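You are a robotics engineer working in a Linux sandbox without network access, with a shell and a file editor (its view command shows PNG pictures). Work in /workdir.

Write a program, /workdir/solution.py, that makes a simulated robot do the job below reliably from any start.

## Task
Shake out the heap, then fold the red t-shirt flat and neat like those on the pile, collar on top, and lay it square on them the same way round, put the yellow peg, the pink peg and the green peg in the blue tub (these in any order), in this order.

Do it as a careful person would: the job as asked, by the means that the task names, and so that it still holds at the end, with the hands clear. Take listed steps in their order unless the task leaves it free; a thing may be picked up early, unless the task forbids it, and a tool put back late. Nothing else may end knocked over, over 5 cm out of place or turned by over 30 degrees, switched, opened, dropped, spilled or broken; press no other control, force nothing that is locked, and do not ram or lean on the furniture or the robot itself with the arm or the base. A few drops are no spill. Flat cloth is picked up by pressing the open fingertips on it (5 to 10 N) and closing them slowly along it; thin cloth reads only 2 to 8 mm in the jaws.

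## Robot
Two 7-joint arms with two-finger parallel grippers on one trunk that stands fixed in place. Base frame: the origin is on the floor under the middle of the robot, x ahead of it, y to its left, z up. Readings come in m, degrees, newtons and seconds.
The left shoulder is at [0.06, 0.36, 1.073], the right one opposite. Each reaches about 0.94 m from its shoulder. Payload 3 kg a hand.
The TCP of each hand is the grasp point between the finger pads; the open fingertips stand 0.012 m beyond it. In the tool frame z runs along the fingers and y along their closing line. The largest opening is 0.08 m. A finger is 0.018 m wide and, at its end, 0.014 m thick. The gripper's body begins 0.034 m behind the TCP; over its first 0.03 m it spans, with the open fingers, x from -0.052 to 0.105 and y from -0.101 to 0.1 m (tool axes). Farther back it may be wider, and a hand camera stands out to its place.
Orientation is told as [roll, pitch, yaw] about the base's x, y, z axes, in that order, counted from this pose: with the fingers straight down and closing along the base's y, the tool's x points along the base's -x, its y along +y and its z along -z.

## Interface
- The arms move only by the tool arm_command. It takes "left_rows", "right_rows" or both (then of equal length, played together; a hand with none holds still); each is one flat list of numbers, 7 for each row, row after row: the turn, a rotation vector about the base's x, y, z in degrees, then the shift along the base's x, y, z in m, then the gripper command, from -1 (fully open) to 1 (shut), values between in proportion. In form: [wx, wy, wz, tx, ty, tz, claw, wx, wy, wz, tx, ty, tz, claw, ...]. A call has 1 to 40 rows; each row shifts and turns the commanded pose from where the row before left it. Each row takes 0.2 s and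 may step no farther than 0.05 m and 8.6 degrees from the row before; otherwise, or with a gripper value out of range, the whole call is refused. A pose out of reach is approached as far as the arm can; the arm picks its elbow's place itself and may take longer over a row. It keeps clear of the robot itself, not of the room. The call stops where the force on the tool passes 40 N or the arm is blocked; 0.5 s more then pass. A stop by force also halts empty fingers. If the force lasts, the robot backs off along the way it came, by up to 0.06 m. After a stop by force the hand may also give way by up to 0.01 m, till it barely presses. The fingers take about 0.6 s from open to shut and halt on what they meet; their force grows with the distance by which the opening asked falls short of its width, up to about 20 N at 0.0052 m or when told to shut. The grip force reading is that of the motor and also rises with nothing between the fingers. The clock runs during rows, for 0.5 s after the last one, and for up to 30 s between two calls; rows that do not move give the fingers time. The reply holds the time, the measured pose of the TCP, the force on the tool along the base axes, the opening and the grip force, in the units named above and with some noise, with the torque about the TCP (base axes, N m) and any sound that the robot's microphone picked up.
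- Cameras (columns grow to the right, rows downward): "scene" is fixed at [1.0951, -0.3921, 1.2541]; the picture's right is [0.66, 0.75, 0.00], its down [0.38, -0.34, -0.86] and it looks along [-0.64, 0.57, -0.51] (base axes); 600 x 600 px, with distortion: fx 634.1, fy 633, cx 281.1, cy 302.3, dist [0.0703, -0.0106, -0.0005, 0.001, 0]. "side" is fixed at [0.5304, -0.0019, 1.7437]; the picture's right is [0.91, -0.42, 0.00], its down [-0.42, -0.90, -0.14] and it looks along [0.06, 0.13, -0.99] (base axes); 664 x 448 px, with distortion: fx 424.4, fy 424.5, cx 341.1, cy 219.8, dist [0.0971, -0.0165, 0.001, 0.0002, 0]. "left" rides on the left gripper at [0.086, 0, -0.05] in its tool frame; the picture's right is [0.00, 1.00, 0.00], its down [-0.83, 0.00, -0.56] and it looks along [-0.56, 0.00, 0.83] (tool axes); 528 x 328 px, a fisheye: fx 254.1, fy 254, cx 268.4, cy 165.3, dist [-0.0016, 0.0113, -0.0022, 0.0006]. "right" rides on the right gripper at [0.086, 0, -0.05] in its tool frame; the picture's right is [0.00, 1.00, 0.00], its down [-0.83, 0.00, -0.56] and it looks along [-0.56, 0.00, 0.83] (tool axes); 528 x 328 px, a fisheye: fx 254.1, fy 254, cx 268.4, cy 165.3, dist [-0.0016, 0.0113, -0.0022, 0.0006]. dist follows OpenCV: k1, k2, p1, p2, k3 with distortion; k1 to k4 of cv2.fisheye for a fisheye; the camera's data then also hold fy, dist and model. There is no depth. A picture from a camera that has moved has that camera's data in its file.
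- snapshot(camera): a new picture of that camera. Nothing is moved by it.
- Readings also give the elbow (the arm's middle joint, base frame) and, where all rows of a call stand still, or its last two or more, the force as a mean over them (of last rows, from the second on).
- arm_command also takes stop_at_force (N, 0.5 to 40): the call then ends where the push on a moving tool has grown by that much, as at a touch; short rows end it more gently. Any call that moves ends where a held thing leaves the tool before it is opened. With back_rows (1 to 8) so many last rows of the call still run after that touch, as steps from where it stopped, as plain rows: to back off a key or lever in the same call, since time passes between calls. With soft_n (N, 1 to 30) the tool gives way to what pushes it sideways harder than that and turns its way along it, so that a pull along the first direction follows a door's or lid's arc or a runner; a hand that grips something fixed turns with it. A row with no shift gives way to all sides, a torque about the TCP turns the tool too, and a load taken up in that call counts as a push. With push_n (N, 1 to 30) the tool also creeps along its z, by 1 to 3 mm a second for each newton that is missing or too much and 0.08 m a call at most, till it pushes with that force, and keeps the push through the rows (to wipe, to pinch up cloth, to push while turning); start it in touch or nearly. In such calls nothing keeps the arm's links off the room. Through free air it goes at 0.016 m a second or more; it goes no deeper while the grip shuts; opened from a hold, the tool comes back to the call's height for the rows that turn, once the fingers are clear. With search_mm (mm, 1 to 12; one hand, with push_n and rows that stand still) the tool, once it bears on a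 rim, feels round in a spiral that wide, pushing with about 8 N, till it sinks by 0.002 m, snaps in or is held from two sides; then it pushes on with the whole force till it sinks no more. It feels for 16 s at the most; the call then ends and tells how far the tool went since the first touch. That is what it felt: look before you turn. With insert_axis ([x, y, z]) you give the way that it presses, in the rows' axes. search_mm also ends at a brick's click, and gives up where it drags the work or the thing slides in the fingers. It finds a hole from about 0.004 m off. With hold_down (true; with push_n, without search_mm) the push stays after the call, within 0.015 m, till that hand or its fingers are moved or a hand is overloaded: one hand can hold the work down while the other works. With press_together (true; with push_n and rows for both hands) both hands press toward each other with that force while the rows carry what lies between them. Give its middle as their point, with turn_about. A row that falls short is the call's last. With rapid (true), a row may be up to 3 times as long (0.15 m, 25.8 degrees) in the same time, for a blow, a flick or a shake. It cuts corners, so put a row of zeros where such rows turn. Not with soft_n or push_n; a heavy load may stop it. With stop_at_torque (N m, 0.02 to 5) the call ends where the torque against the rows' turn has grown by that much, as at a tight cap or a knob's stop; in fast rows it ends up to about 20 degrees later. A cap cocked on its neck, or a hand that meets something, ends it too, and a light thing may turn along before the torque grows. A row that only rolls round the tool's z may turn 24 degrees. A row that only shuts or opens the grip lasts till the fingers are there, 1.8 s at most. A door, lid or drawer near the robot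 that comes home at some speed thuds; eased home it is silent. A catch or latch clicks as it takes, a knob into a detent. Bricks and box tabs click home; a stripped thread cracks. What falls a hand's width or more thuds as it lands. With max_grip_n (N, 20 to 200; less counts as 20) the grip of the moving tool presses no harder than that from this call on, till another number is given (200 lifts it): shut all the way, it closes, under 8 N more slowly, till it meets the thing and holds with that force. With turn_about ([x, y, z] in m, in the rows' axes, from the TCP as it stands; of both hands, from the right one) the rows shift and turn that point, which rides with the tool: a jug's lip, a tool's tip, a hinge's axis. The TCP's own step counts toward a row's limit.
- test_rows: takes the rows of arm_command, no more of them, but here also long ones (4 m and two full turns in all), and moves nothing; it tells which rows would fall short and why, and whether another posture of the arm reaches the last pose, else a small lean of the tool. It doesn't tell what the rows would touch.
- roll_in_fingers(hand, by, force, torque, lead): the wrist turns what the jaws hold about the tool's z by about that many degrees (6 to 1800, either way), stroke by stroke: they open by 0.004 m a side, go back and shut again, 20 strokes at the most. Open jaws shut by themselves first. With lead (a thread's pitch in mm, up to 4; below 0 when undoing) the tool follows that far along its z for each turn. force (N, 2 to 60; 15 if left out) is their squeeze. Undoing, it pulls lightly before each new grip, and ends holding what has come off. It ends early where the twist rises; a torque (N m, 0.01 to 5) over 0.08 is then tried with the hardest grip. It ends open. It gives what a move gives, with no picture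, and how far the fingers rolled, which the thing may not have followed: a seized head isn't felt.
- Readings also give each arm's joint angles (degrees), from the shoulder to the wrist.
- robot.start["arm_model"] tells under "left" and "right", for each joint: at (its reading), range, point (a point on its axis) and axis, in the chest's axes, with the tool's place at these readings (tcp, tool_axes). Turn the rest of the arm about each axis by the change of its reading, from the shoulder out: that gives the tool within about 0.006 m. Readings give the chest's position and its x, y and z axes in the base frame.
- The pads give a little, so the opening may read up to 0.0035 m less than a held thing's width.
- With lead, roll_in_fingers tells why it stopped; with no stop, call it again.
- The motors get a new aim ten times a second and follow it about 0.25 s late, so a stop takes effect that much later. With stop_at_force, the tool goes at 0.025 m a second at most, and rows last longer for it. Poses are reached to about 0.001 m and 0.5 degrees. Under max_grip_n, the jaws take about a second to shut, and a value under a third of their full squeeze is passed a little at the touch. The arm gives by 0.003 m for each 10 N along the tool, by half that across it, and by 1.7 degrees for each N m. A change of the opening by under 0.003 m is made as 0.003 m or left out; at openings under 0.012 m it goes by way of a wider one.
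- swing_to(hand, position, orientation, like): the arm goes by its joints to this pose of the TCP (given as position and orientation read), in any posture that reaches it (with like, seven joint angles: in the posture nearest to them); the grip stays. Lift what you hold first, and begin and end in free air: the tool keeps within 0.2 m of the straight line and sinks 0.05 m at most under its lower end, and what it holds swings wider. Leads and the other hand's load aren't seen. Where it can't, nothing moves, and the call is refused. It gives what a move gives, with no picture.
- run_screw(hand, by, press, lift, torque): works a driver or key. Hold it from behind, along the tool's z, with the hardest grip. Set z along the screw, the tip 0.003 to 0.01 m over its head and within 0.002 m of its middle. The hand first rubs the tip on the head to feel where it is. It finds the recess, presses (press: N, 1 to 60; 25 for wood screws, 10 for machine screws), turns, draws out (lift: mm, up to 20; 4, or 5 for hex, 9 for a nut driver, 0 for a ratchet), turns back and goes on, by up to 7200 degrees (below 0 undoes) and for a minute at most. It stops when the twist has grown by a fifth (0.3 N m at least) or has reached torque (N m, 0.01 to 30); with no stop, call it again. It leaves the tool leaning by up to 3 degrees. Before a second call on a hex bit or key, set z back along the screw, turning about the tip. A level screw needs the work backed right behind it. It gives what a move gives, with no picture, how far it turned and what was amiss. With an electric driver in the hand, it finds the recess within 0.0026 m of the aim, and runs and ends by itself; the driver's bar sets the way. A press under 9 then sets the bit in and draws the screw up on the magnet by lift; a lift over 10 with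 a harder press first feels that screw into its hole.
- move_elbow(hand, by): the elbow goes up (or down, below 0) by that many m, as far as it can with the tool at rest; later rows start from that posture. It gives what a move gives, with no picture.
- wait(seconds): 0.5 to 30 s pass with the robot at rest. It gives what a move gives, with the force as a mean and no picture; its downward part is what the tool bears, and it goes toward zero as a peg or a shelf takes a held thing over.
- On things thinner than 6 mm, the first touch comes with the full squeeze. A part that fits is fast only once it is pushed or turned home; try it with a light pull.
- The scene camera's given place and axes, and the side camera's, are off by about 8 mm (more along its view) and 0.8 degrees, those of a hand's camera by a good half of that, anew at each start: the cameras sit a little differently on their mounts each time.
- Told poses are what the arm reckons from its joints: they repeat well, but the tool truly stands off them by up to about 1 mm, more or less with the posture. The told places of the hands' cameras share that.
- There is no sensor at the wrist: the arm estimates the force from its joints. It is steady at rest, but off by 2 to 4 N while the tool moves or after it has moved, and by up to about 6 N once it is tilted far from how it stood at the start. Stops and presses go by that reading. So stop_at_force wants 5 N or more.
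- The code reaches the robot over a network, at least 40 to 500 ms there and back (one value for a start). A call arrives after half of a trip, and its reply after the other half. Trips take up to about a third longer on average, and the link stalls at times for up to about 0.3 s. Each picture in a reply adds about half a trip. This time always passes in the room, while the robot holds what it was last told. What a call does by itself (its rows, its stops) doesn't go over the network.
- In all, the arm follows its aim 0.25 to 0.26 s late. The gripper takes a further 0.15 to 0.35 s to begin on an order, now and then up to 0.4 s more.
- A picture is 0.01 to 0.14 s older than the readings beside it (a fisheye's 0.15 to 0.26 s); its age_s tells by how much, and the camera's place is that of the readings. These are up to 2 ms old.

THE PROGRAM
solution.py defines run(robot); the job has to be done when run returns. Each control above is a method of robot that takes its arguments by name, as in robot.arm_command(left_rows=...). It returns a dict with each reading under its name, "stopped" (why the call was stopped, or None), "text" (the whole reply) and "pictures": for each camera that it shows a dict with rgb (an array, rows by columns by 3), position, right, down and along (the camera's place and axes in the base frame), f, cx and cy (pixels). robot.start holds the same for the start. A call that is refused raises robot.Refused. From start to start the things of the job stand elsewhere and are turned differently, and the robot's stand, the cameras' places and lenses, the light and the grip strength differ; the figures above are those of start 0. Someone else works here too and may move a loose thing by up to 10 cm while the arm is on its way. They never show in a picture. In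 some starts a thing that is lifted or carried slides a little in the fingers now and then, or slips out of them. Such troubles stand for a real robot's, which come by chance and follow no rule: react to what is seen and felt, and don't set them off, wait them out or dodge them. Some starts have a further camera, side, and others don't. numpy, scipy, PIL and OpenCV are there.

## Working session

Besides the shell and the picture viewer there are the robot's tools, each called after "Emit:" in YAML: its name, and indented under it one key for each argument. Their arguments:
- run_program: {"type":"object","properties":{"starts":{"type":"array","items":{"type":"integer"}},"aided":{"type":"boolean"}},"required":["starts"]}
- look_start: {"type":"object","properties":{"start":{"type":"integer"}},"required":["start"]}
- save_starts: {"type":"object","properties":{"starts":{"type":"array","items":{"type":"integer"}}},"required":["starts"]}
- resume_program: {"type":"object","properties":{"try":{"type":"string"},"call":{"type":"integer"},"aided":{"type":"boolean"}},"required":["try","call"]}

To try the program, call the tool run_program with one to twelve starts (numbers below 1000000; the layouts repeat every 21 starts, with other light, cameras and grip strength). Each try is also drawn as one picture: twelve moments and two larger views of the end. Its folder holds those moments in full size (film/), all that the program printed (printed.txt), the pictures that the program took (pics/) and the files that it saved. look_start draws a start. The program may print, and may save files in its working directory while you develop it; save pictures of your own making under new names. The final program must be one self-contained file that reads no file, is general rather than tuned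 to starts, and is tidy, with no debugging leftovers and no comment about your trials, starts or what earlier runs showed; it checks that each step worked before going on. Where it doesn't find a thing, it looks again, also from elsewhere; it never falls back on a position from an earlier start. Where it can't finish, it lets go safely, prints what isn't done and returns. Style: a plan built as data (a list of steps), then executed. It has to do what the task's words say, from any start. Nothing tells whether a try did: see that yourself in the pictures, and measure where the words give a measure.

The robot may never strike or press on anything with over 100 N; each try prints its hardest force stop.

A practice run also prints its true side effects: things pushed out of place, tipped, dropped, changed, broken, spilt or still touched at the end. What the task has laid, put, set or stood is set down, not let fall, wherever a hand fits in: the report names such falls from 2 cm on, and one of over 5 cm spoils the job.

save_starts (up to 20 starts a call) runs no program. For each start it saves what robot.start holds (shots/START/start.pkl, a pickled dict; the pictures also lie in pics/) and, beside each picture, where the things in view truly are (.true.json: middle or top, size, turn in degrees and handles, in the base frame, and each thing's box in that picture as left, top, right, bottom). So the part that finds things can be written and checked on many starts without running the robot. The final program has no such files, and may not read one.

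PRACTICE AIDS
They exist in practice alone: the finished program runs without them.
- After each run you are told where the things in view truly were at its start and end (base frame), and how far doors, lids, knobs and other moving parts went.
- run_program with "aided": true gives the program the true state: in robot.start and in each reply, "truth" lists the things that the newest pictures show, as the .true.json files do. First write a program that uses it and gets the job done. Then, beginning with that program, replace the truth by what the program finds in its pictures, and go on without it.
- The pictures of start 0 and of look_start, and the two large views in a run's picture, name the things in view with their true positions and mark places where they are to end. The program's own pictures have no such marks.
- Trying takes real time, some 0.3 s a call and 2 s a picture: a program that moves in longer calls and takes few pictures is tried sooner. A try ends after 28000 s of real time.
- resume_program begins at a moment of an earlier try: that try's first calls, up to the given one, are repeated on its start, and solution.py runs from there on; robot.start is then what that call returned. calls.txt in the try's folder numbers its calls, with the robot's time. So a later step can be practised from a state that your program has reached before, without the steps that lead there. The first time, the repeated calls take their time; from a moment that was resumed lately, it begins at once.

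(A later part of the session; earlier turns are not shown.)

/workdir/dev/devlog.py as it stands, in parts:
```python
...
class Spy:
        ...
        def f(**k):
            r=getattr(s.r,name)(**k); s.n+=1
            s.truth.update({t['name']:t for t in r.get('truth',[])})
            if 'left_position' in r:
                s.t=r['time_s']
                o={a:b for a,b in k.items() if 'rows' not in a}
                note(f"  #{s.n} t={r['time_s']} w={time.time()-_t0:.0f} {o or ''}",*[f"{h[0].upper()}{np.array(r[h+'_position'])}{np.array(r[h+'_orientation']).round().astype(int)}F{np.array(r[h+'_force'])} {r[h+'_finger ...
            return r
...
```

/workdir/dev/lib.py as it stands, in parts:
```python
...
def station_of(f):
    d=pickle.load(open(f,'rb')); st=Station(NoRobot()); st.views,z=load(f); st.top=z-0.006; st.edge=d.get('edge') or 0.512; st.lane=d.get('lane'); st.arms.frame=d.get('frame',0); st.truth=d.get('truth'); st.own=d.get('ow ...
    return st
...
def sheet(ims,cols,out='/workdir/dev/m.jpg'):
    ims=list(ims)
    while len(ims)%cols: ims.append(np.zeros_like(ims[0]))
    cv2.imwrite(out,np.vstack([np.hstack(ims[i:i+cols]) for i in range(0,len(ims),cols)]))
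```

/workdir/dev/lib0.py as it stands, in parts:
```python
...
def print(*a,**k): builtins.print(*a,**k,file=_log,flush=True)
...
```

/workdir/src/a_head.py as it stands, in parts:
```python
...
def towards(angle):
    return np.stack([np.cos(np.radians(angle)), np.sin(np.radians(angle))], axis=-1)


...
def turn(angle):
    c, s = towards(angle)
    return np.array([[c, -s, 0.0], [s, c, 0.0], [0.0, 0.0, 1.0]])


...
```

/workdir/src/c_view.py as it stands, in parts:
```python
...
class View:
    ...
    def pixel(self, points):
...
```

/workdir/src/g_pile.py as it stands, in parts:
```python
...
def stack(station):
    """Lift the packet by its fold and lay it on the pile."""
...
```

```bash
cd /workdir && grep -n -B12 -A3 "SETBACK smooth" runs/041_start0/log.txt | cut -c1-420 | head -40; grep -h -A2 ELBOW runs/041_*/log.txt | cut -c1-330 | head -50
```

```text
145-  #93 t=271.1 w=1944 {'push_n': 7} L[ 0.674 -0.066  0.754][  0   0 -88]F[-0.9  1.3  6.9] 4.4mm 7.1N E[0.33 0.2  1.15] J[ 27  62  11  70 -13  49 -47]  
146-  #94 t=274.6 w=1975  L[ 0.64  -0.013  1.256][ 14  -8 -92]F[ 0.   0.7 -1.4] 4.1mm 6.8N E[0.21 0.29 1.36] J[ 18  16  18  76  -6  73 -55] R[ 0.637 -0.275  1.256][ 16   1 -86]F[ 1.3 -1.6  0.7] 6.2mm 7.6N E[ 0.11 -0.36  1.4 ] J[ 19  -6 -10 103  -1  67  95]  
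147-  #95 t=276.7 w=1988 {'stop_at_force': 5} L[0.641 0.008 1.256][ 14  -8 -92]F[-0.5 -2.5 -0.2] 4.1mm 6.5N E[0.2  0.29 1.36] J[ 17  13  17  79  -4  72 -58] R[ 0.636 -0.297  1.257][ 16   1 -86]F[0.7 1.  1. ] 6.2mm 6.9N E[ 0.11 -0.36  1.4 ] J[ 18  -6 -11 103  -1  67  93] stopped in row 6 (left hand): the force on the tool changed by as much as was asked; the commanded pose now lies on the  
148-  #96 t=277.8 w=1993  L[0.641 0.003 1.261][ 14  -8 -92]F[-0.6 -0.1 -1.5] 4.1mm 6.6N E[0.2  0.29 1.36] J[ 17  14  17  77  -5  73 -56] R[ 0.637 -0.291  1.261][ 16   1 -88]F[ 0.9 -1.2  0.9] 6.2mm 7.3N E[ 0.11 -0.36  1.4 ] J[ 18  -6 -10 102  -1  68  96]  
149-  #97 t=279.8 w=2008 {'rapid': True} L[0.641 0.003 1.261][ 14  -8 -92]F[ 0.  -0.2  0.1] 4.1mm 6.5N E[0.2  0.29 1.36] J[ 17  14  17  77  -5  73 -56] R[ 0.638 -0.29   1.26 ][ 16   1 -88]F[1.2 0.1 0.1] 6.2mm 7.6N E[ 0.11 -0.36  1.4 ] J[ 16  -6  -9 102  -1  68  96]  
150-HANG 0.29303931788792886 [[ 0.609 -0.244  1.245]
151- [ 0.681 -0.233  0.999]
152- [ 0.657 -0.036  0.892]
153- [ 0.622 -0.046  1.155]
154- [ 0.655  0.044  1.139]]
155-LAY -0.17348034105603496 0.29303931788792886 [-0.366  0.094]
156-  #98 t=283.0 w=2035  L[ 0.906 -0.038  1.192][  68  -23 -106]F[-1.4 -2.2 -2. ] 4.1mm 6.5N E[0.35 0.22 1.14] J[ 25  64   1  31  -2  15 -65] R[ 0.907 -0.332  1.19 ][ 33   2 -90]F[ 1.9  0.  -0.2] 6.2mm 8.0N E[ 0.33 -0.34  1.25] J[  7  43 -10  50   8  55  90]  
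157:SETBACK smooth it with its chest up the left hand fell short of [  0.571  -0.027   0.771 -90.      0.     -0.   ] at [  0.907  -0.026   1.192 -89.904  63.165 -28.612]
158-  #99 t=289.9 w=2087  L[0.668 0.003 0.906][  68  -22 -106]F[-0.5 -2.5 -1.2] 4.1mm 6.1N E[0.34 0.41 1.23] J[ -24   52   58  113 -164   39   60] R[ 0.669 -0.292  0.879][ 33   2 -90]F[ 0.1 -0.1  0.3] 6.2mm 7.3N E[ 0.26 -0.32  1.33] J[ 15  24  -8 134   2 -10  97]  
159-  #100 t=292.1 w=2100  L[0.669 0.003 0.906][  68  -22 -106]F[-1.4 -1.3 -0.7] 40.3mm 0.0N E[0.34 0.41 1.23] J[ -24   52   58  112 -164   39   60]  
160-  #101 t=293.7 w=2111  L[0.668 0.002 1.006][  67  -22 -106]F[-0.8 -1.2 -1.6] 40.3mm 0.1N E[0.3  0.41 1.29] J[ -29   40   63  113 -152   31   56]  
--
316-  #205 t=578.4 w=3897 {'push_n': 7} L[ 0.676 -0.06   0.754][  0   0 -84]F[1.4 0.4 6. ] 4.6mm 5.3N E[0.34 0.21 1.15] J[ 24  62  15  71 -17  49 -42]  
317-  #206 t=581.8 w=3925  L[ 0.64  -0.014  1.255][ 13  -8 -92]F[ 0.1 -0.9 -1.4] 4.4mm 4.9N E[0.21 0.29 1.36] J[ 14  16  24  76  -7  73 -54] R[ 0.638 -0.274  1.259][ 16   2 -86]F[ 1.2  0.4 -0.7] 4.6mm 20.1N E[ 0.11 -0.36  1.39] J[ 15  -5  -6 102   0  68  95]  
318-  #207 t=583.5 w=3936 {'stop_at_force': 5} L[ 0.639 -0.004  1.256][ 13  -9 -92]F[-0.4 -2.8 -0.6] 4.1mm 5.3N E[0.2  0.29 1.36] J[ 13  15  23  78  -6  73 -56] R[ 0.638 -0.282  1.259][ 16   2 -86]F[ 0.6  2.4 -0.1] 4.6mm 19.5N E[ 0.11 -0.36  1.39] J[ 15  -6  -7 102   0  68  94] stopped in row 4 (left hand): the force on the tool changed by as much as was asked; the commanded pose now lies on the  
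319-  #208 t=584.6 w=3942  L[ 0.642 -0.01   1.261][ 14  -8 -92]F[-1.3 -0.5 -1.2] 4.1mm 5.5N E[0.21 0.29 1.35] J[ 14  17  23  75  -8  74 -54] R[ 0.637 -0.278  1.261][ 16   1 -87]F[-0.3  0.4 -0.3] 4.6mm 20.3N E[ 0.11 -0.36  1.4 ] J[ 15  -6  -6 102  -1  68  96]  
320-  #209 t=586.6 w=3956 {'rapid': True} L[ 0.642 -0.01   1.26 ][ 14  -8 -92]F[ 0.4 -1.4  0. ] 4.1mm 5.0N E[0.21 0.29 1.35] J[ 14  16  23  75  -8  74 -54] R[ 0.638 -0.278  1.26 ][ 16   1 -87]F[-0.1  0.6 -0.1] 4.6mm 20.3N E[ 0.11 -0.36  1.4 ] J[ 14  -6  -5 102  -1  67  96]  
321-HANG 0.2659905816207024 [[ 0.632 -0.202  1.264]
322- [ 0.688 -0.274  0.971]
323- [ 0.664 -0.058  0.891]
324- [ 0.632 -0.068  1.157]
325- [ 0.646  0.032  1.131]]
326-LAY -0.1870047091896482 0.2659905816207024 [-0.366  0.094]
327-  #210 t=589.6 w=3979  L[ 0.892 -0.063  1.194][  64  -24 -106]F[-0.7 -2.3 -1.2] 4.1mm 5.0N E[0.35 0.22 1.13] J[ 23  66  13  26 -17  22 -58] R[ 0.907 -0.332  1.19 ][ 32   2 -90]F[ 0.6  0.6 -0.1] 4.6mm 19.6N E[ 0.33 -0.34  1.25] J[ 6 43 -7 50  6 55 91]  
328:SETBACK smooth it with its chest up the left hand fell short of [  0.571  -0.054   0.771 -90.      0.     -0.   ] at [  0.893  -0.051   1.194 -89.833  59.381 -29.   ]
329-  #211 t=597.0 w=4031  L[ 0.661 -0.01   0.868][  64  -23 -105]F[-1.3 -3.3 -1.4] 4.1mm 4.5N E[0.35 0.4  1.21] J[ -22   57   56  110 -163   38   59] R[ 0.676 -0.279  0.849][ 33   2 -90]F[-1.   2.   1.1] 4.6mm 20.4N E[ 0.28 -0.31  1.31] J[ 17  30  -8 131   4 -12  98]  
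330-ELBOW left [-0.079 -0.176  0.075] [-21.5, 56.7, 55.8, 110.0, -163.3, 38.5, 59.1]
331-  #212 t=598.2 w=4038 {'hand': 'left', 'by': 0.07475752112902567} L[ 0.662 -0.011  0.868][  64  -24 -105]F[-0.8 -3.2 -1.3] 4.1mm 5.2N E[0.35 0.39 1.22] J[ -19   54   53  110 -164   37   64] R[ 0.676 -0.279  0.849][ 33   2 -90]F[-0.3  1.7  1.2] 4.6mm 20.4N E[ 0.28 -0.3   1.31] J[ 17  30  -8 131   4 -12  98]  
ELBOW right [ 0.024 -0.114  0.03 ] [40.1, 52.0, -35.5, 100.0, 42.7, 42.3, 64.5]
  #34 t=90.8 w=639 {'hand': 'right', 'by': 0.030183216119177736} L[0.633 0.125 0.901][  0   0 -91]F[ 0.7  1.1 -0.1] 5.1mm 13.6N E[0.26 0.31 1.32] J[  7  25  16 112  -9  44 -62] R[ 0.703 -0.277  0.766][  0   0 -82]F[ 1.1 -1.4  0.4] 60.0mm 0.1N E[ 0.33 -0.27  1.24] J[ 22  45 -16 102  19  35  78]  
  #35 t=92.9 w=654 {'stop_at_force': 6} R[ 0.704 -0.275  0.754][  0   0 -82]F[ 0.6 -2.5  3.8] 60.3mm 0.5N E[ 0.33 -0.27  1.23] J[ 22  47 -15 101  20  35  78]  
--
ELBOW left [-0.071 -0.142  0.047] [-28.6, 40.4, 63.4, 112.7, -151.5, 31.2, 56.4]
  #102 t=295.5 w=2122 {'hand': 'left', 'by': 0.04738722891846425} L[0.669 0.002 1.006][  68  -23 -106]F[-1.2 -1.8 -0.6] 40.3mm 0.0N E[0.25 0.32 1.33] J[   0   24   32  109 -158   22   84] R[ 0.669 -0.292  0.879][ 33   2 -90]F[ 0.6 -1.   0. ] 6.2mm 7.4N E[ 0.26 -0.32  1.33] J[ 15  24  -8 133   2 -10  97]  
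  #103 t=296.9 w=2132  R[ 0.669 -0.292  0.879][ 33   2 -90]F[ 0.4 -0.7  0.2] 40.0mm 0.1N E[ 0.26 -0.32  1.33] J[ 15  24  -8 134   2 -10  97]  
--
ELBOW left [-0.079 -0.176  0.075] [-21.5, 56.7, 55.8, 110.0, -163.3, 38.5, 59.1]
  #212 t=598.2 w=4038 {'hand': 'left', 'by': 0.07475752112902567} L[ 0.662 -0.011  0.868][  64  -24 -105]F[-0.8 -3.2 -1.3] 4.1mm 5.2N E[0.35 0.39 1.22] J[ -19   54   53  110 -164   37   64] R[ 0.676 -0.279  0.849][ 33   2 -90]F[-0.3  1.7  1.2] 4.6mm 20.4N E[ 0.28 -0.3   1.31] J[ 17  30  -8 131   4 -12  98]  
  #213 t=599.6 w=4048  L[ 0.662 -0.011  0.868][  64  -24 -105]F[-1.1 -1.4 -0.7] 40.3mm 0.1N E[0.35 0.39 1.22] J[ -19   54   53  110 -164   37   64]  
--
ELBOW left [-0.071 -0.142  0.041] [-22.4, 41.2, 57.3, 111.2, -151.7, 29.5, 59.7]
  #215 t=602.9 w=4069 {'hand': 'left', 'by': 0.04122074614885962} L[ 0.662 -0.01   0.968][  64  -24 -105]F[-0.5 -2.  -1.7] 40.3mm 0.1N E[0.27 0.31 1.32] J[   4   28   28  108 -159   22   86] R[ 0.676 -0.28   0.849][ 33   1 -91]F[-0.1  0.1  0.4] 4.6mm 20.1N E[ 0.28 -0.31  1.31] J[ 17  30  -8 131   4 -12  98]  
  #216 t=604.4 w=4078  R[ 0.676 -0.28   0.849][ 33   1 -90]F[0.3 0.  0.3] 39.6mm 0.0N E[ 0.28 -0.31  1.31] J[ 17  30  -8 131   4 -12  98]  
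--
ELBOW left [-0.034 -0.09   0.018] [-17.0, 32.2, 42.6, 110.4, -28.6, 48.6, -166.6]
  #264 t=741.1 w=4918 {'hand': 'left', 'by': 0.018437689278926195} L[0.633 0.123 0.9  ][  0   0 153]F[ 0.2  1.9 -1.3] 2.8mm 20.2N E[0.27 0.33 1.32] J[  -1   27   24  111  -15   45 -175] R[ 0.544 -0.504  1.121][ 0  0 59]F[ 1.2 -2.5  0.1] 79.6mm 0.0N E[ 0.08 -0.38  1.4 ] J[  2 -10 -18 122  -3  68 -73]  
  #265 t=743.3 w=4930  R[ 0.676 -0.346  1.171][ 0  0 89]F[ 0.8 -0.7  0.5] 79.6mm 0.0N E[ 0.2  -0.35  1.37] J[ 10  10 -10  91   2  79 -89]  
--
ELBOW left [-0.082 -0.082  0.026] [-3.7, 31.5, 52.4, 112.4, -27.5, 35.8, -26.2]
  #160 t=398.5 w=2461 {'hand': 'left', 'by': 0.025511978177994443} L[ 0.512 -0.118  0.959][  4 -16 -89]F[-0.4  0.7 -0.5] 49.9mm 0.1N E[0.23 0.27 1.34] J[ 15  23  32 113  -7  32 -40] R[ 0.516 -0.273  0.958][ -4 -16  92]F[-1.3  0.7  0.1] 49.9mm 0.1N E[ 0.11 -0.36  1.4 ] J[  25   -6  -17  146   23   37 -102]  
  #161 t=400.5 w=2466  L[ 0.553 -0.148  0.77 ][  4 -16 -89]F[0.  1.7 0.9] 49.9mm 0.0N E[0.31 0.21 1.21] J[ 25  51  21  98 -17  21 -36] R[ 0.556 -0.242  0.769][ -4 -16  92]F[ 1.1 -0.6  0.8] 49.9mm 0.2N E[ 0.27 -0.29  1.31] J[  22   28   -7  132   59   21 -131]  
--
ELBOW left [ 0.009 -0.113  0.03 ] [-39.6, 45.4, 44.3, 95.8, -9.8, 46.9, -94.5]
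  #203 t=501.6 w=2933 {'hand': 'left', 'by': 0.029566788342107575} L[0.752 0.34  0.9  ][  6 -22 -97]F[-1.1  0.9  1.1] 0.0mm 21.5N E[0.31 0.43 1.28] J[ -22   38   23   96   12   47 -108] R[ 0.537 -0.472  1.12 ][ 0  0 60]F[ 0.1 -1.3 -0.9] 80.0mm 0.0N E[ 0.07 -0.42  1.4 ] J[ 29 -15 -39 124 -10  68 -65]  
  #204 t=502.4 w=2934  R[ 0.537 -0.471  1.12 ][ 0  0 59]F[-0.4 -0.6 -0.7] 80.0mm 0.1N E[ 0.06 -0.42  1.39] J[ 29 -16 -38 125 -11  68 -64]  
--
ELBOW right [-0.03   0.092  0.021] [-6.0, 51.2, 30.0, 97.4, -36.2, 41.5, -64.5]
  #133 t=320.4 w=2542 {'hand': 'right', 'by': 0.02145350076602126} L[0.621 0.223 0.901][  0   0 -90]F[-0.4 -0.7 -1.1] 5.4mm 43.1N E[0.23 0.32 1.35] J[ 13  18   1 121   0  40 -76] R[ 0.675 -0.121  0.764][  0   0 107]F[-2.  -0.6 -2.8] 60.1mm 0.0N E[ 0.34 -0.31  1.23] J[  6  47  16  99 -19  37 -74]  
  #134 t=322.5 w=2557 {'stop_at_force': 6} R[ 0.676 -0.121  0.755][  0   0 107]F[-2.7 -1.1 -0.8] 60.1mm 0.1N E[ 0.34 -0.3   1.23] J[  7  48  16  98 -20  36 -74] stopped in row 5 (right hand): the force on the tool changed by as much as was asked; the commanded pose now lies on the 
--
ELBOW right [ 0.022 -0.109  0.028] [38.9, 53.1, -34.5, 97.0, 41.1, 43.8, 66.7]
  #34 t=90.9 w=597 {'hand': 'right', 'by': 0.028017669774003995} L[0.621 0.15  0.9  ][  0   0 -90]F[-0.4 -0.2 -0.6] 3.4mm 26.9N E[0.25 0.31 1.34] J[ 10  22  11 116  -6  42 -65] R[ 0.712 -0.268  0.764][  0   0 -83]F[ 0.8 -0.7 -1.6] 60.0mm 0.1N E[ 0.33 -0.26  1.23] J[ 25  47 -18  99  22  38  78]  
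  #35 t=92.9 w=614 {'stop_at_force': 6} R[ 0.714 -0.268  0.754][  0   0 -82]F[ 0.5 -0.3  2.2] 60.0mm 0.1N E[ 0.33 -0.26  1.22] J[ 24  48 -17  98  22  36  76]  
--
ELBOW left [0.057 0.077 0.019] [61.0, 48.6, -28.8, 101.9, 35.1, 38.8, -14.5]
  #407 t=1120.6 w=6361 {'hand': 'left', 'by': 0.019348470575931476} L[0.596 0.003 0.764][  0   0 -27]F[-1.1  0.  -0.3] 60.2mm 0.1N E[0.26 0.17 1.24] J[ 48  44 -14 103  17  34  -4] R[ 0.541 -0.479  1.12 ][ 0  0 60]F[ 1.2 -0.2  0.4] 79.9mm 0.1N E[ 0.08 -0.37  1.4 ] J[-14 -11   0 124   0  67 -74]  
  #408 t=1123.0 w=6370 {'stop_at_force': 6} L[0.596 0.003 0.755][  0   0 -27]F[0.  0.1 2.7] 60.2mm 0.0N E[0.27 0.17 1.24] J[ 47  46 -14 103  18  34  -4] stopped in row 6 (left hand): the force on the tool changed by as much as was asked; the commanded pose now lies on the  
--
ELBOW left [0.054 0.085 0.025] [57.0, 54.0, -32.0, 93.2, 37.8, 44.4, 3.5]
  #357 t=965.7 w=5799 {'hand': 'left', 'by': 0.024882102713265963} L[0.649 0.033 0.764][ 0  0 -4]F[ 1.  -1.3  1.3] 60.4mm 0.1N E[0.29 0.18 1.22] J[ 42  49 -14  95  17  39  15] R[ 0.552 -0.387  1.12 ][ 0  0 60]F[-1.8  2.7  2.3] 79.9mm 0.1N E[ 0.08 -0.36  1.4 ] J[ -8 -12   4 124   1  67 -64]  
  #358 t=968.0 w=5808 {'stop_at_force': 6} L[0.65  0.032 0.756][ 0  0 -4]F[ 0.5 -0.6  2.7] 60.4mm 0.1N E[0.29 0.18 1.22] J[ 42  50 -14  94  17  39  15] stopped in row 6 (left hand): the force on the tool changed by as much as was asked; the commanded pose now lies on the  
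--
ELBOW left [ 0.017 -0.111  0.018] [-43.0, 34.0, 34.3, 130.1, -20.7, 24.6, -84.1]
  #219 t=613.7 w=3234 {'hand': 'left', 'by': 0.018258080404185195} L[0.582 0.388 0.782][  0 -10 -90]F[-0.2 -1.2  1.9] 40.0mm 0.1N E[0.27 0.43 1.31] J[-27  29  20 131   1  23 -99] R[ 0.547 -0.407  1.12 ][ 0  0 60]F[ 0.2  1.8 -1.8] 79.5mm 0.1N E[ 0.07 -0.37  1.4 ] J[  1 -12  -6 125  -1  67 -64]  
  #220 t=617.0 w=3237 {'stop_at_force': 6} L[0.582 0.388 0.758][  0 -10 -91]F[-0.7 -0.5  2.2] 40.0mm 0.1N E[0.29 0.44 1.3 ] J[-25  33  19 129  -1  21 -98]  
```

```bash
cd /workdir && cat dev/after.py dev/mont.py dev/t_zoom.py; ls runs/041_start5 | head -80 | tr '\n' ' '
```

```text
"""after.py RUN step-substring cols w : the first dump after each HANG in that step"""
import sys,glob,re,subprocess
run,key=sys.argv[1:3]; out=[]
for d in sorted(glob.glob(f'/workdir/runs/{run}*'),key=lambda d:int(d.split('start')[1])):
    step='';hang=False
    for l in open(d+'/log.txt'):
        if l.startswith('STEP'): step=l
        if l.startswith('HANG'): hang=key in step
        if l.startswith('DUMP') and hang: out.append(d.replace('/workdir/','')+'/'+l.split()[1]+'.jpg'); hang=False
print(len(out))
a,b=(int(x) for x in sys.argv[5:7]) if len(sys.argv)>5 else (0,99)
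subprocess.run(['python3','dev/mont.py',*sys.argv[3:5],*out[a:b]])
import sys,cv2,numpy as np
def mont(files,out,cols=3,w=600,h=None):
    ims=[]
    for f in files:
        im=cv2.imread(f) if isinstance(f,str) else f
        hh=h or int(w*0.7)
        k=min(w/im.shape[1],hh/im.shape[0]); im=cv2.resize(im,None,fx=k,fy=k,interpolation=cv2.INTER_AREA if k<1 else cv2.INTER_CUBIC)
        c=np.zeros((hh,w,3),np.uint8); c[:im.shape[0],:im.shape[1]]=im[:hh,:w]
        if isinstance(f,str): cv2.putText(c,f.replace('runs/','').replace('pics/','').replace('.png',''),(3,14),0,0.5,(0,255,255),1)
        ims.append(c)
    while len(ims)%cols: ims.append(np.zeros_like(ims[0]))
    cv2.imwrite(out,np.vstack([np.hstack(ims[i:i+cols]) for i in range(0,len(ims),cols)]))
if __name__=='__main__':
    mont(sys.argv[3:],'/workdir/dev/m.jpg',int(sys.argv[1]),int(sys.argv[2]))
exec(open('/workdir/dev/lib.py').read())
import sys
ims=[]
for f in sys.argv[2:]:
    st=station_of(f); t=st.truth['small red t-shirt']; z=t['centre'][2]+0.004; c=np.array(t['centre'][:2]); S=440; k=0.0008
    g=np.stack(np.meshgrid((S/2-np.arange(S))*k+c[0],(S/2-np.arange(S))*k+c[1],indexing='ij'),-1)
    v=st.views[-1]; uv=v.pixel(np.dstack([g,np.full((S,S),z)])).astype(np.float32)
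    im=np.ascontiguousarray(cv2.remap(v.picture['rgb'],uv,None,cv2.INTER_CUBIC)[...,::-1])
    px=lambda p: tuple(int(x) for x in (S/2-(np.array(p[:2])-c)/k)[::-1])
    cv2.polylines(im,[np.array([px(p) for p in t['corners']])],True,(255,255,255),1)
    for p in t['own_corners']+[t['neck']]: cv2.circle(im,px(p),4,(255,255,0),1)
    C=np.array(t['corners'])[:,:2]; cv2.putText(im,f[5:-4]+' %.3f %.3f'%(np.linalg.norm(C[1]-C[0]),np.linalg.norm(C[2]-C[1])),(3,14),0,0.45,(0,255,255),1); ims.append(im)
sheet(ims,int(sys.argv[1]))
calls.txt film film.png log.txt pics printed.txt solution.py v01_first.jpg v01_first.pkl v02_lane.jpg v02_lane.pkl v03_lane.jpg v03_lane.pkl v04_look.jpg v04_look.pkl v05_look.jpg v05_look.pkl v06_look.jpg v06_look.pkl v07_look.jpg v07_look.pkl v08_look.jpg v08_look.pkl v09_look.jpg v09_look.pkl v10_look.jpg v10_look.pkl v11_lane.jpg v11_lane.pkl v12_look.jpg v12_look.pkl v13_look.jpg v13_look.pkl v14_look.jpg v14_look.pkl v15_look.jpg v15_look.pkl v16_look.jpg v16_look.pkl v17_look.jpg v17_look.pkl v18_look.jpg v18_look.pkl v19_look.jpg v19_look.pkl v20_lane.jpg v20_lane.pkl v21_look.jpg v21_look.pkl v22_look.jpg v22_look.pkl v23_look.jpg v23_look.pkl v24_look.jpg v24_look.pkl v25_look.jpg v25_look.pkl v26_look.jpg v26_look.pkl v27_look.jpg v27_look.pkl v28_look.jpg v28_look.pkl v29_look.jpg v29_look.pkl v30_look.jpg v30_look.pkl v31_lane.jpg v31_lane.pkl v32_look.jpg v32_look.pkl v33_look.jpg v33_look.pkl v34_look.jpg v34_look.pkl v35_look.jpg v35_look.pkl v36_look.jpg v36_look.pkl v37_look.jpg 
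```

```bash
cd /workdir && for s in 4 18 2; do grep -oE "t=[0-9.]+ w=[0-9]+" runs/041_start$s/log.txt | awk 'NR%35==0' | tr '\n' ';'; echo; done; python3 dev/after.py 041 spread 5 380
```

```text
t=119.9 w=763;t=232.0 w=1485;t=352.9 w=2158;t=465.0 w=2856;t=570.9 w=3533;t=676.0 w=4053;t=794.7 w=4592;t=898.1 w=5224;t=1007.0 w=5688;t=1109.9 w=6160;t=1236.7 w=6644;t=1366.5 w=6966;t=1468.1 w=7072;
t=118.1 w=788;t=230.0 w=1501;t=349.5 w=2389;t=450.3 w=2939;t=557.0 w=3567;t=666.1 w=4083;t=767.5 w=4674;t=883.9 w=5304;t=986.9 w=5711;t=1104.2 w=6308;t=1212.2 w=6800;
t=108.2 w=773;t=211.9 w=1555;t=305.4 w=1912;t=409.4 w=2287;t=516.6 w=3040;
32
```

View /workdir/dev/m.jpg

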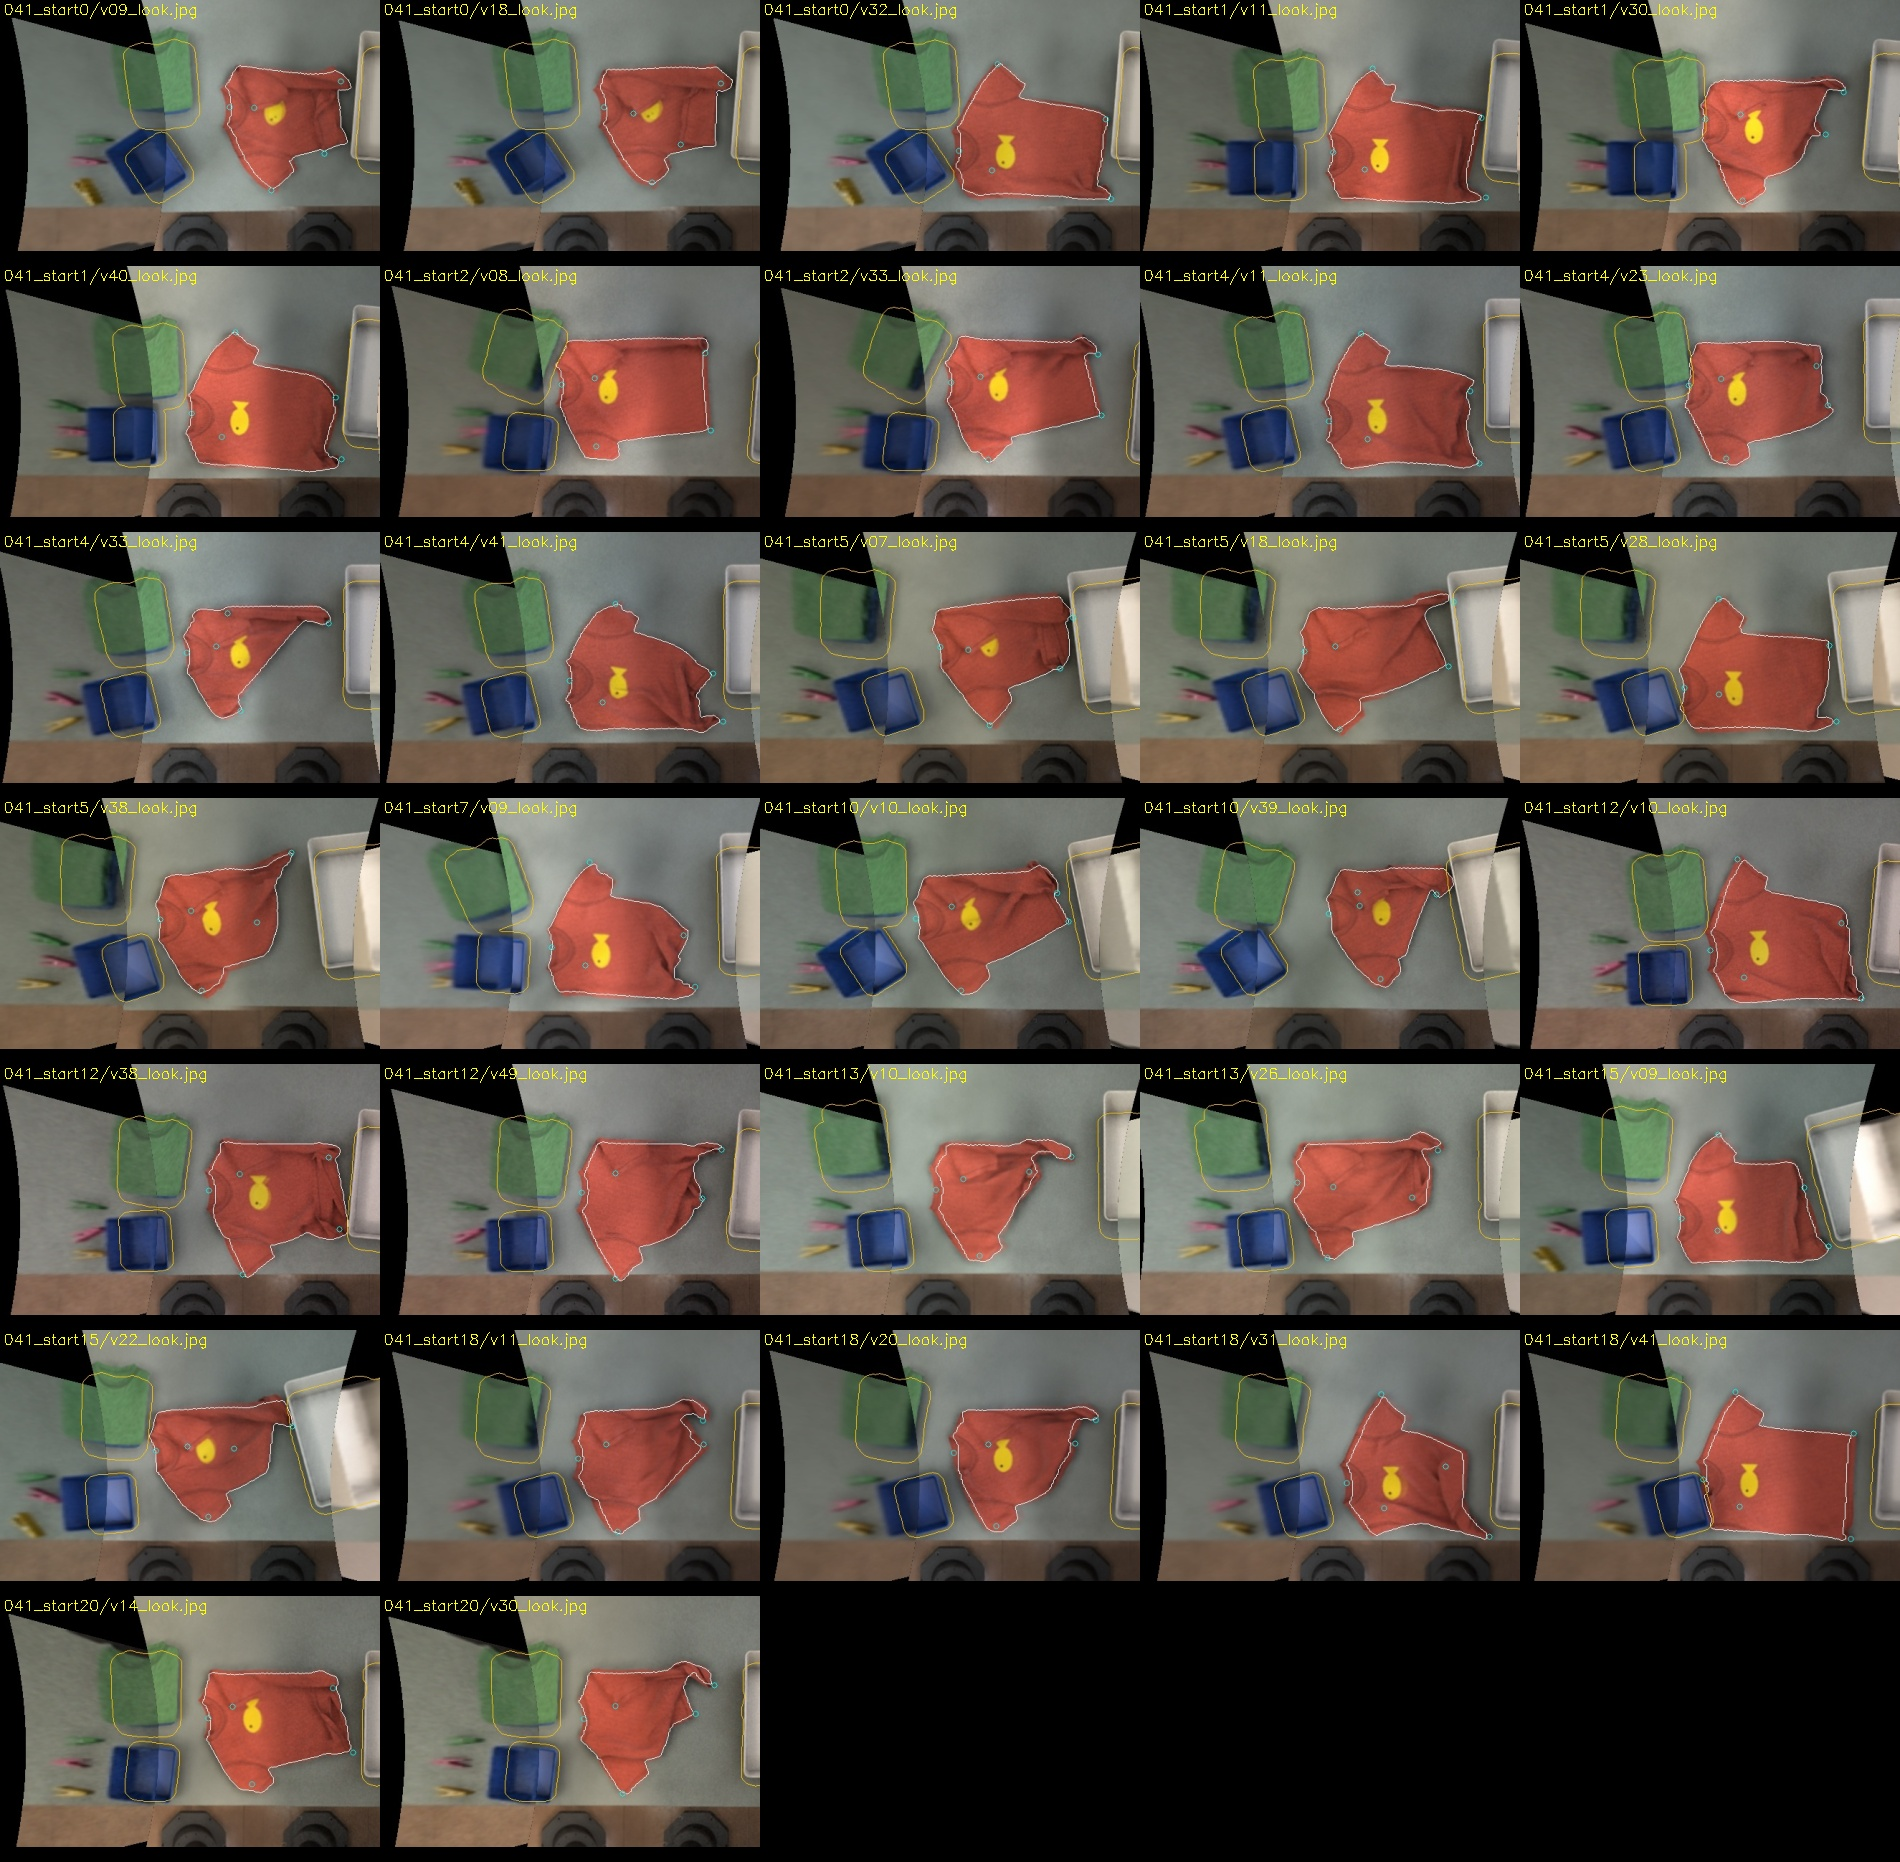

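```bash
cd /workdir && cat > dev/seq.py <<'EOF'
"""seq.py cols  run_dir:first-last ... : zoomed looks with the pinches that follow each"""
exec(open('/workdir/dev/lib.py').read())
import sys
K=0.00135; HH,WW=330,400
def zoom(f,marks=(),text=''):
    st=station_of(f); z=st.top+0.008; c=np.array([st.edge+0.195,np.mean(st.lane)])
    g=np.stack(np.meshgrid((HH/2-np.arange(HH))*K+c[0],(WW/2-np.arange(WW))*K+c[1],indexing='ij'),-1)
    acc=np.zeros((HH,WW,3)); W=np.zeros((HH,WW))+1e-12
    for v in st.views:
        uv=v.pixel(np.dstack([g,np.full((HH,WW),z)])).astype(np.float32)
        w=cv2.remap(v.clear.astype(np.float32),uv,None,cv2.INTER_LINEAR)+1e-4
        w=w/(np.linalg.norm(g-v.position[:2],axis=2)**2+0.05)**6
        acc+=cv2.remap(v.picture['rgb'],uv,None,cv2.INTER_CUBIC)*w[...,None]; W+=w
    im=(acc/W[...,None])[...,::-1]
    im=np.clip(im+2.2*(cv2.GaussianBlur(im,(0,0),1.2)-cv2.GaussianBlur(im,(0,0),9)),0,255).astype(np.uint8).copy()
    px=lambda p: tuple(int(x) for x in ((HH/2,WW/2)-(np.array(p[:2])-c)/K)[::-1])
    if st.own is not None:
        for k,p in enumerate(st.own): cv2.circle(im,px(p),4,(255,255,0) if k<2 else (0,255,0),1)
    for h,xy,yaw in marks:
        xy=(turn(-st.arms.frame)@xy)[:2]; d=towards(yaw-st.arms.frame+90)*0.02; cv2.line(im,px(xy-d),px(xy+d),(255,255,255) if h=='L' else (0,0,0),2)
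    cv2.putText(im,f.split('/')[-2][4:]+'/'+f.split('/')[-1][:3]+' '+text,(3,13),0,0.45,(0,255,255),1); return im
def events(d):
    out=[]; step=''; pend=''
    for l in open(d+'/log.txt'):
        if l.startswith('STEP'): step=l.split()[1]
        if l.startswith('HANG'): pend+=' H%.2f'%float(l.split()[1])
        if l.startswith('DUMP'): out.append([d+'/'+l.split()[1]+'.pkl',[],step+pend,step,bool(pend)]); pend=''
        if "'push_n'" in l and out:
            for h,a,b in re.findall(r' ([LR])\[([^]]*)\]\[([^]]*)\]',l): out[-1][1].append((h,np.array(a.split(),float),float(b.split()[2])))
    return out
if __name__=='__main__':
    ims=[]
    for a in sys.argv[2:]:
        d,r=a.split(':'); lo,hi=map(int,r.split('-')) if '-' in r else (int(r),int(r))
        ims+=[zoom(*e[:3]) for e in events('/workdir/runs/'+d.replace('_','_start')) if lo<=int(e[0].split('/')[-1][1:].split('_')[0])<=hi]
    sheet(ims,int(sys.argv[1]))
EOF
python3 dev/seq.py 4 041_1:27-30 041_5:15-18 041_5:35-38 041_2:5-8
```

```text
(no output)
```

View /workdir/dev/m.jpg

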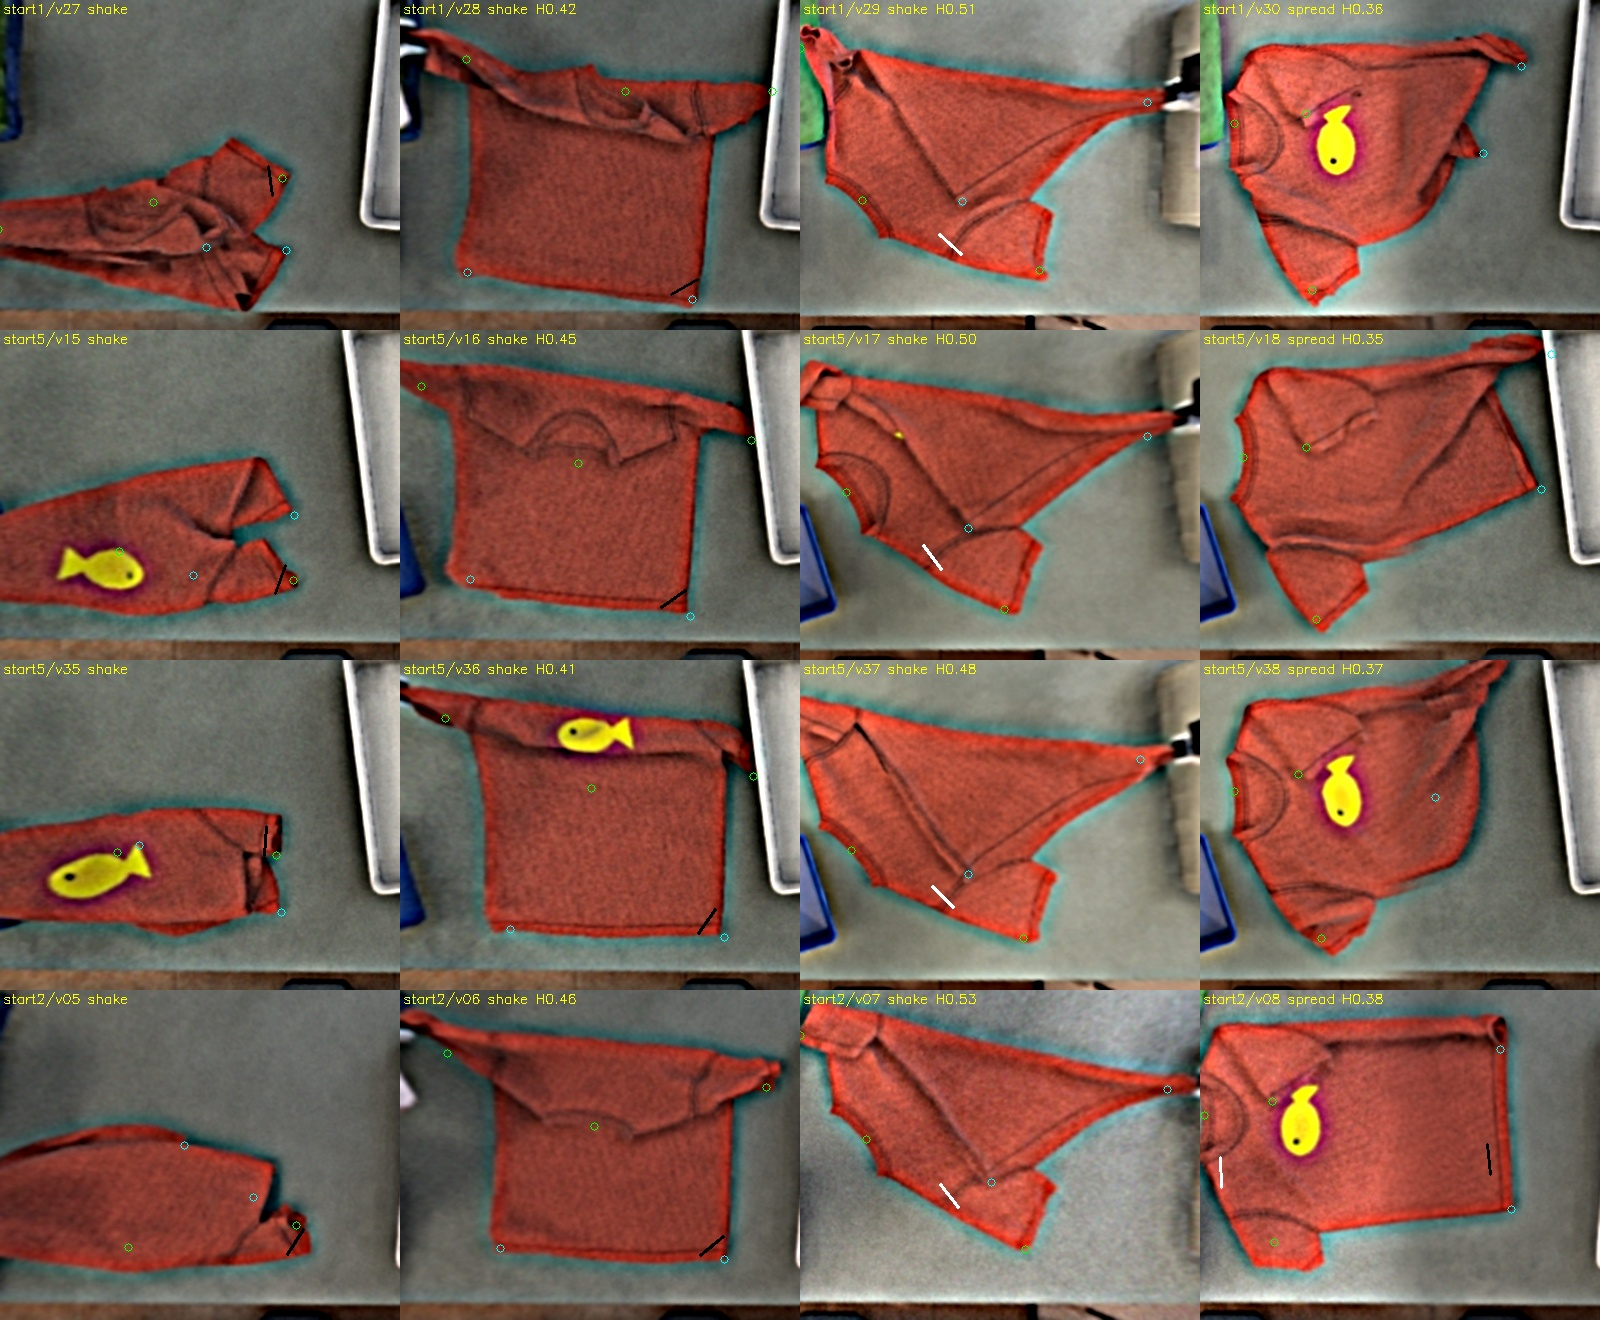

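```bash
cd /workdir && cat > dev/pairs.py <<'EOF'
exec(open('/workdir/dev/seq.py').read().split("if __name__")[0])
run,key,lo,hi=sys.argv[1],sys.argv[2],int(sys.argv[3]),int(sys.argv[4]); P=[]
for d in sorted(glob.glob(f'/workdir/runs/{run}*'),key=lambda d:int(d.split('start')[1])):
    ev=events(d)
    P+=[(a,b) for a,b in zip(ev,ev[1:]) if b[3]==key and b[4]]
print(len(P))
sheet([cv2.resize(zoom(*e[:3]),None,fx=0.8,fy=0.8,interpolation=cv2.INTER_AREA) for p in P[lo:hi] for e in p],6)
EOF
python3 dev/pairs.py 041 spread 0 18
```

```text
32
```

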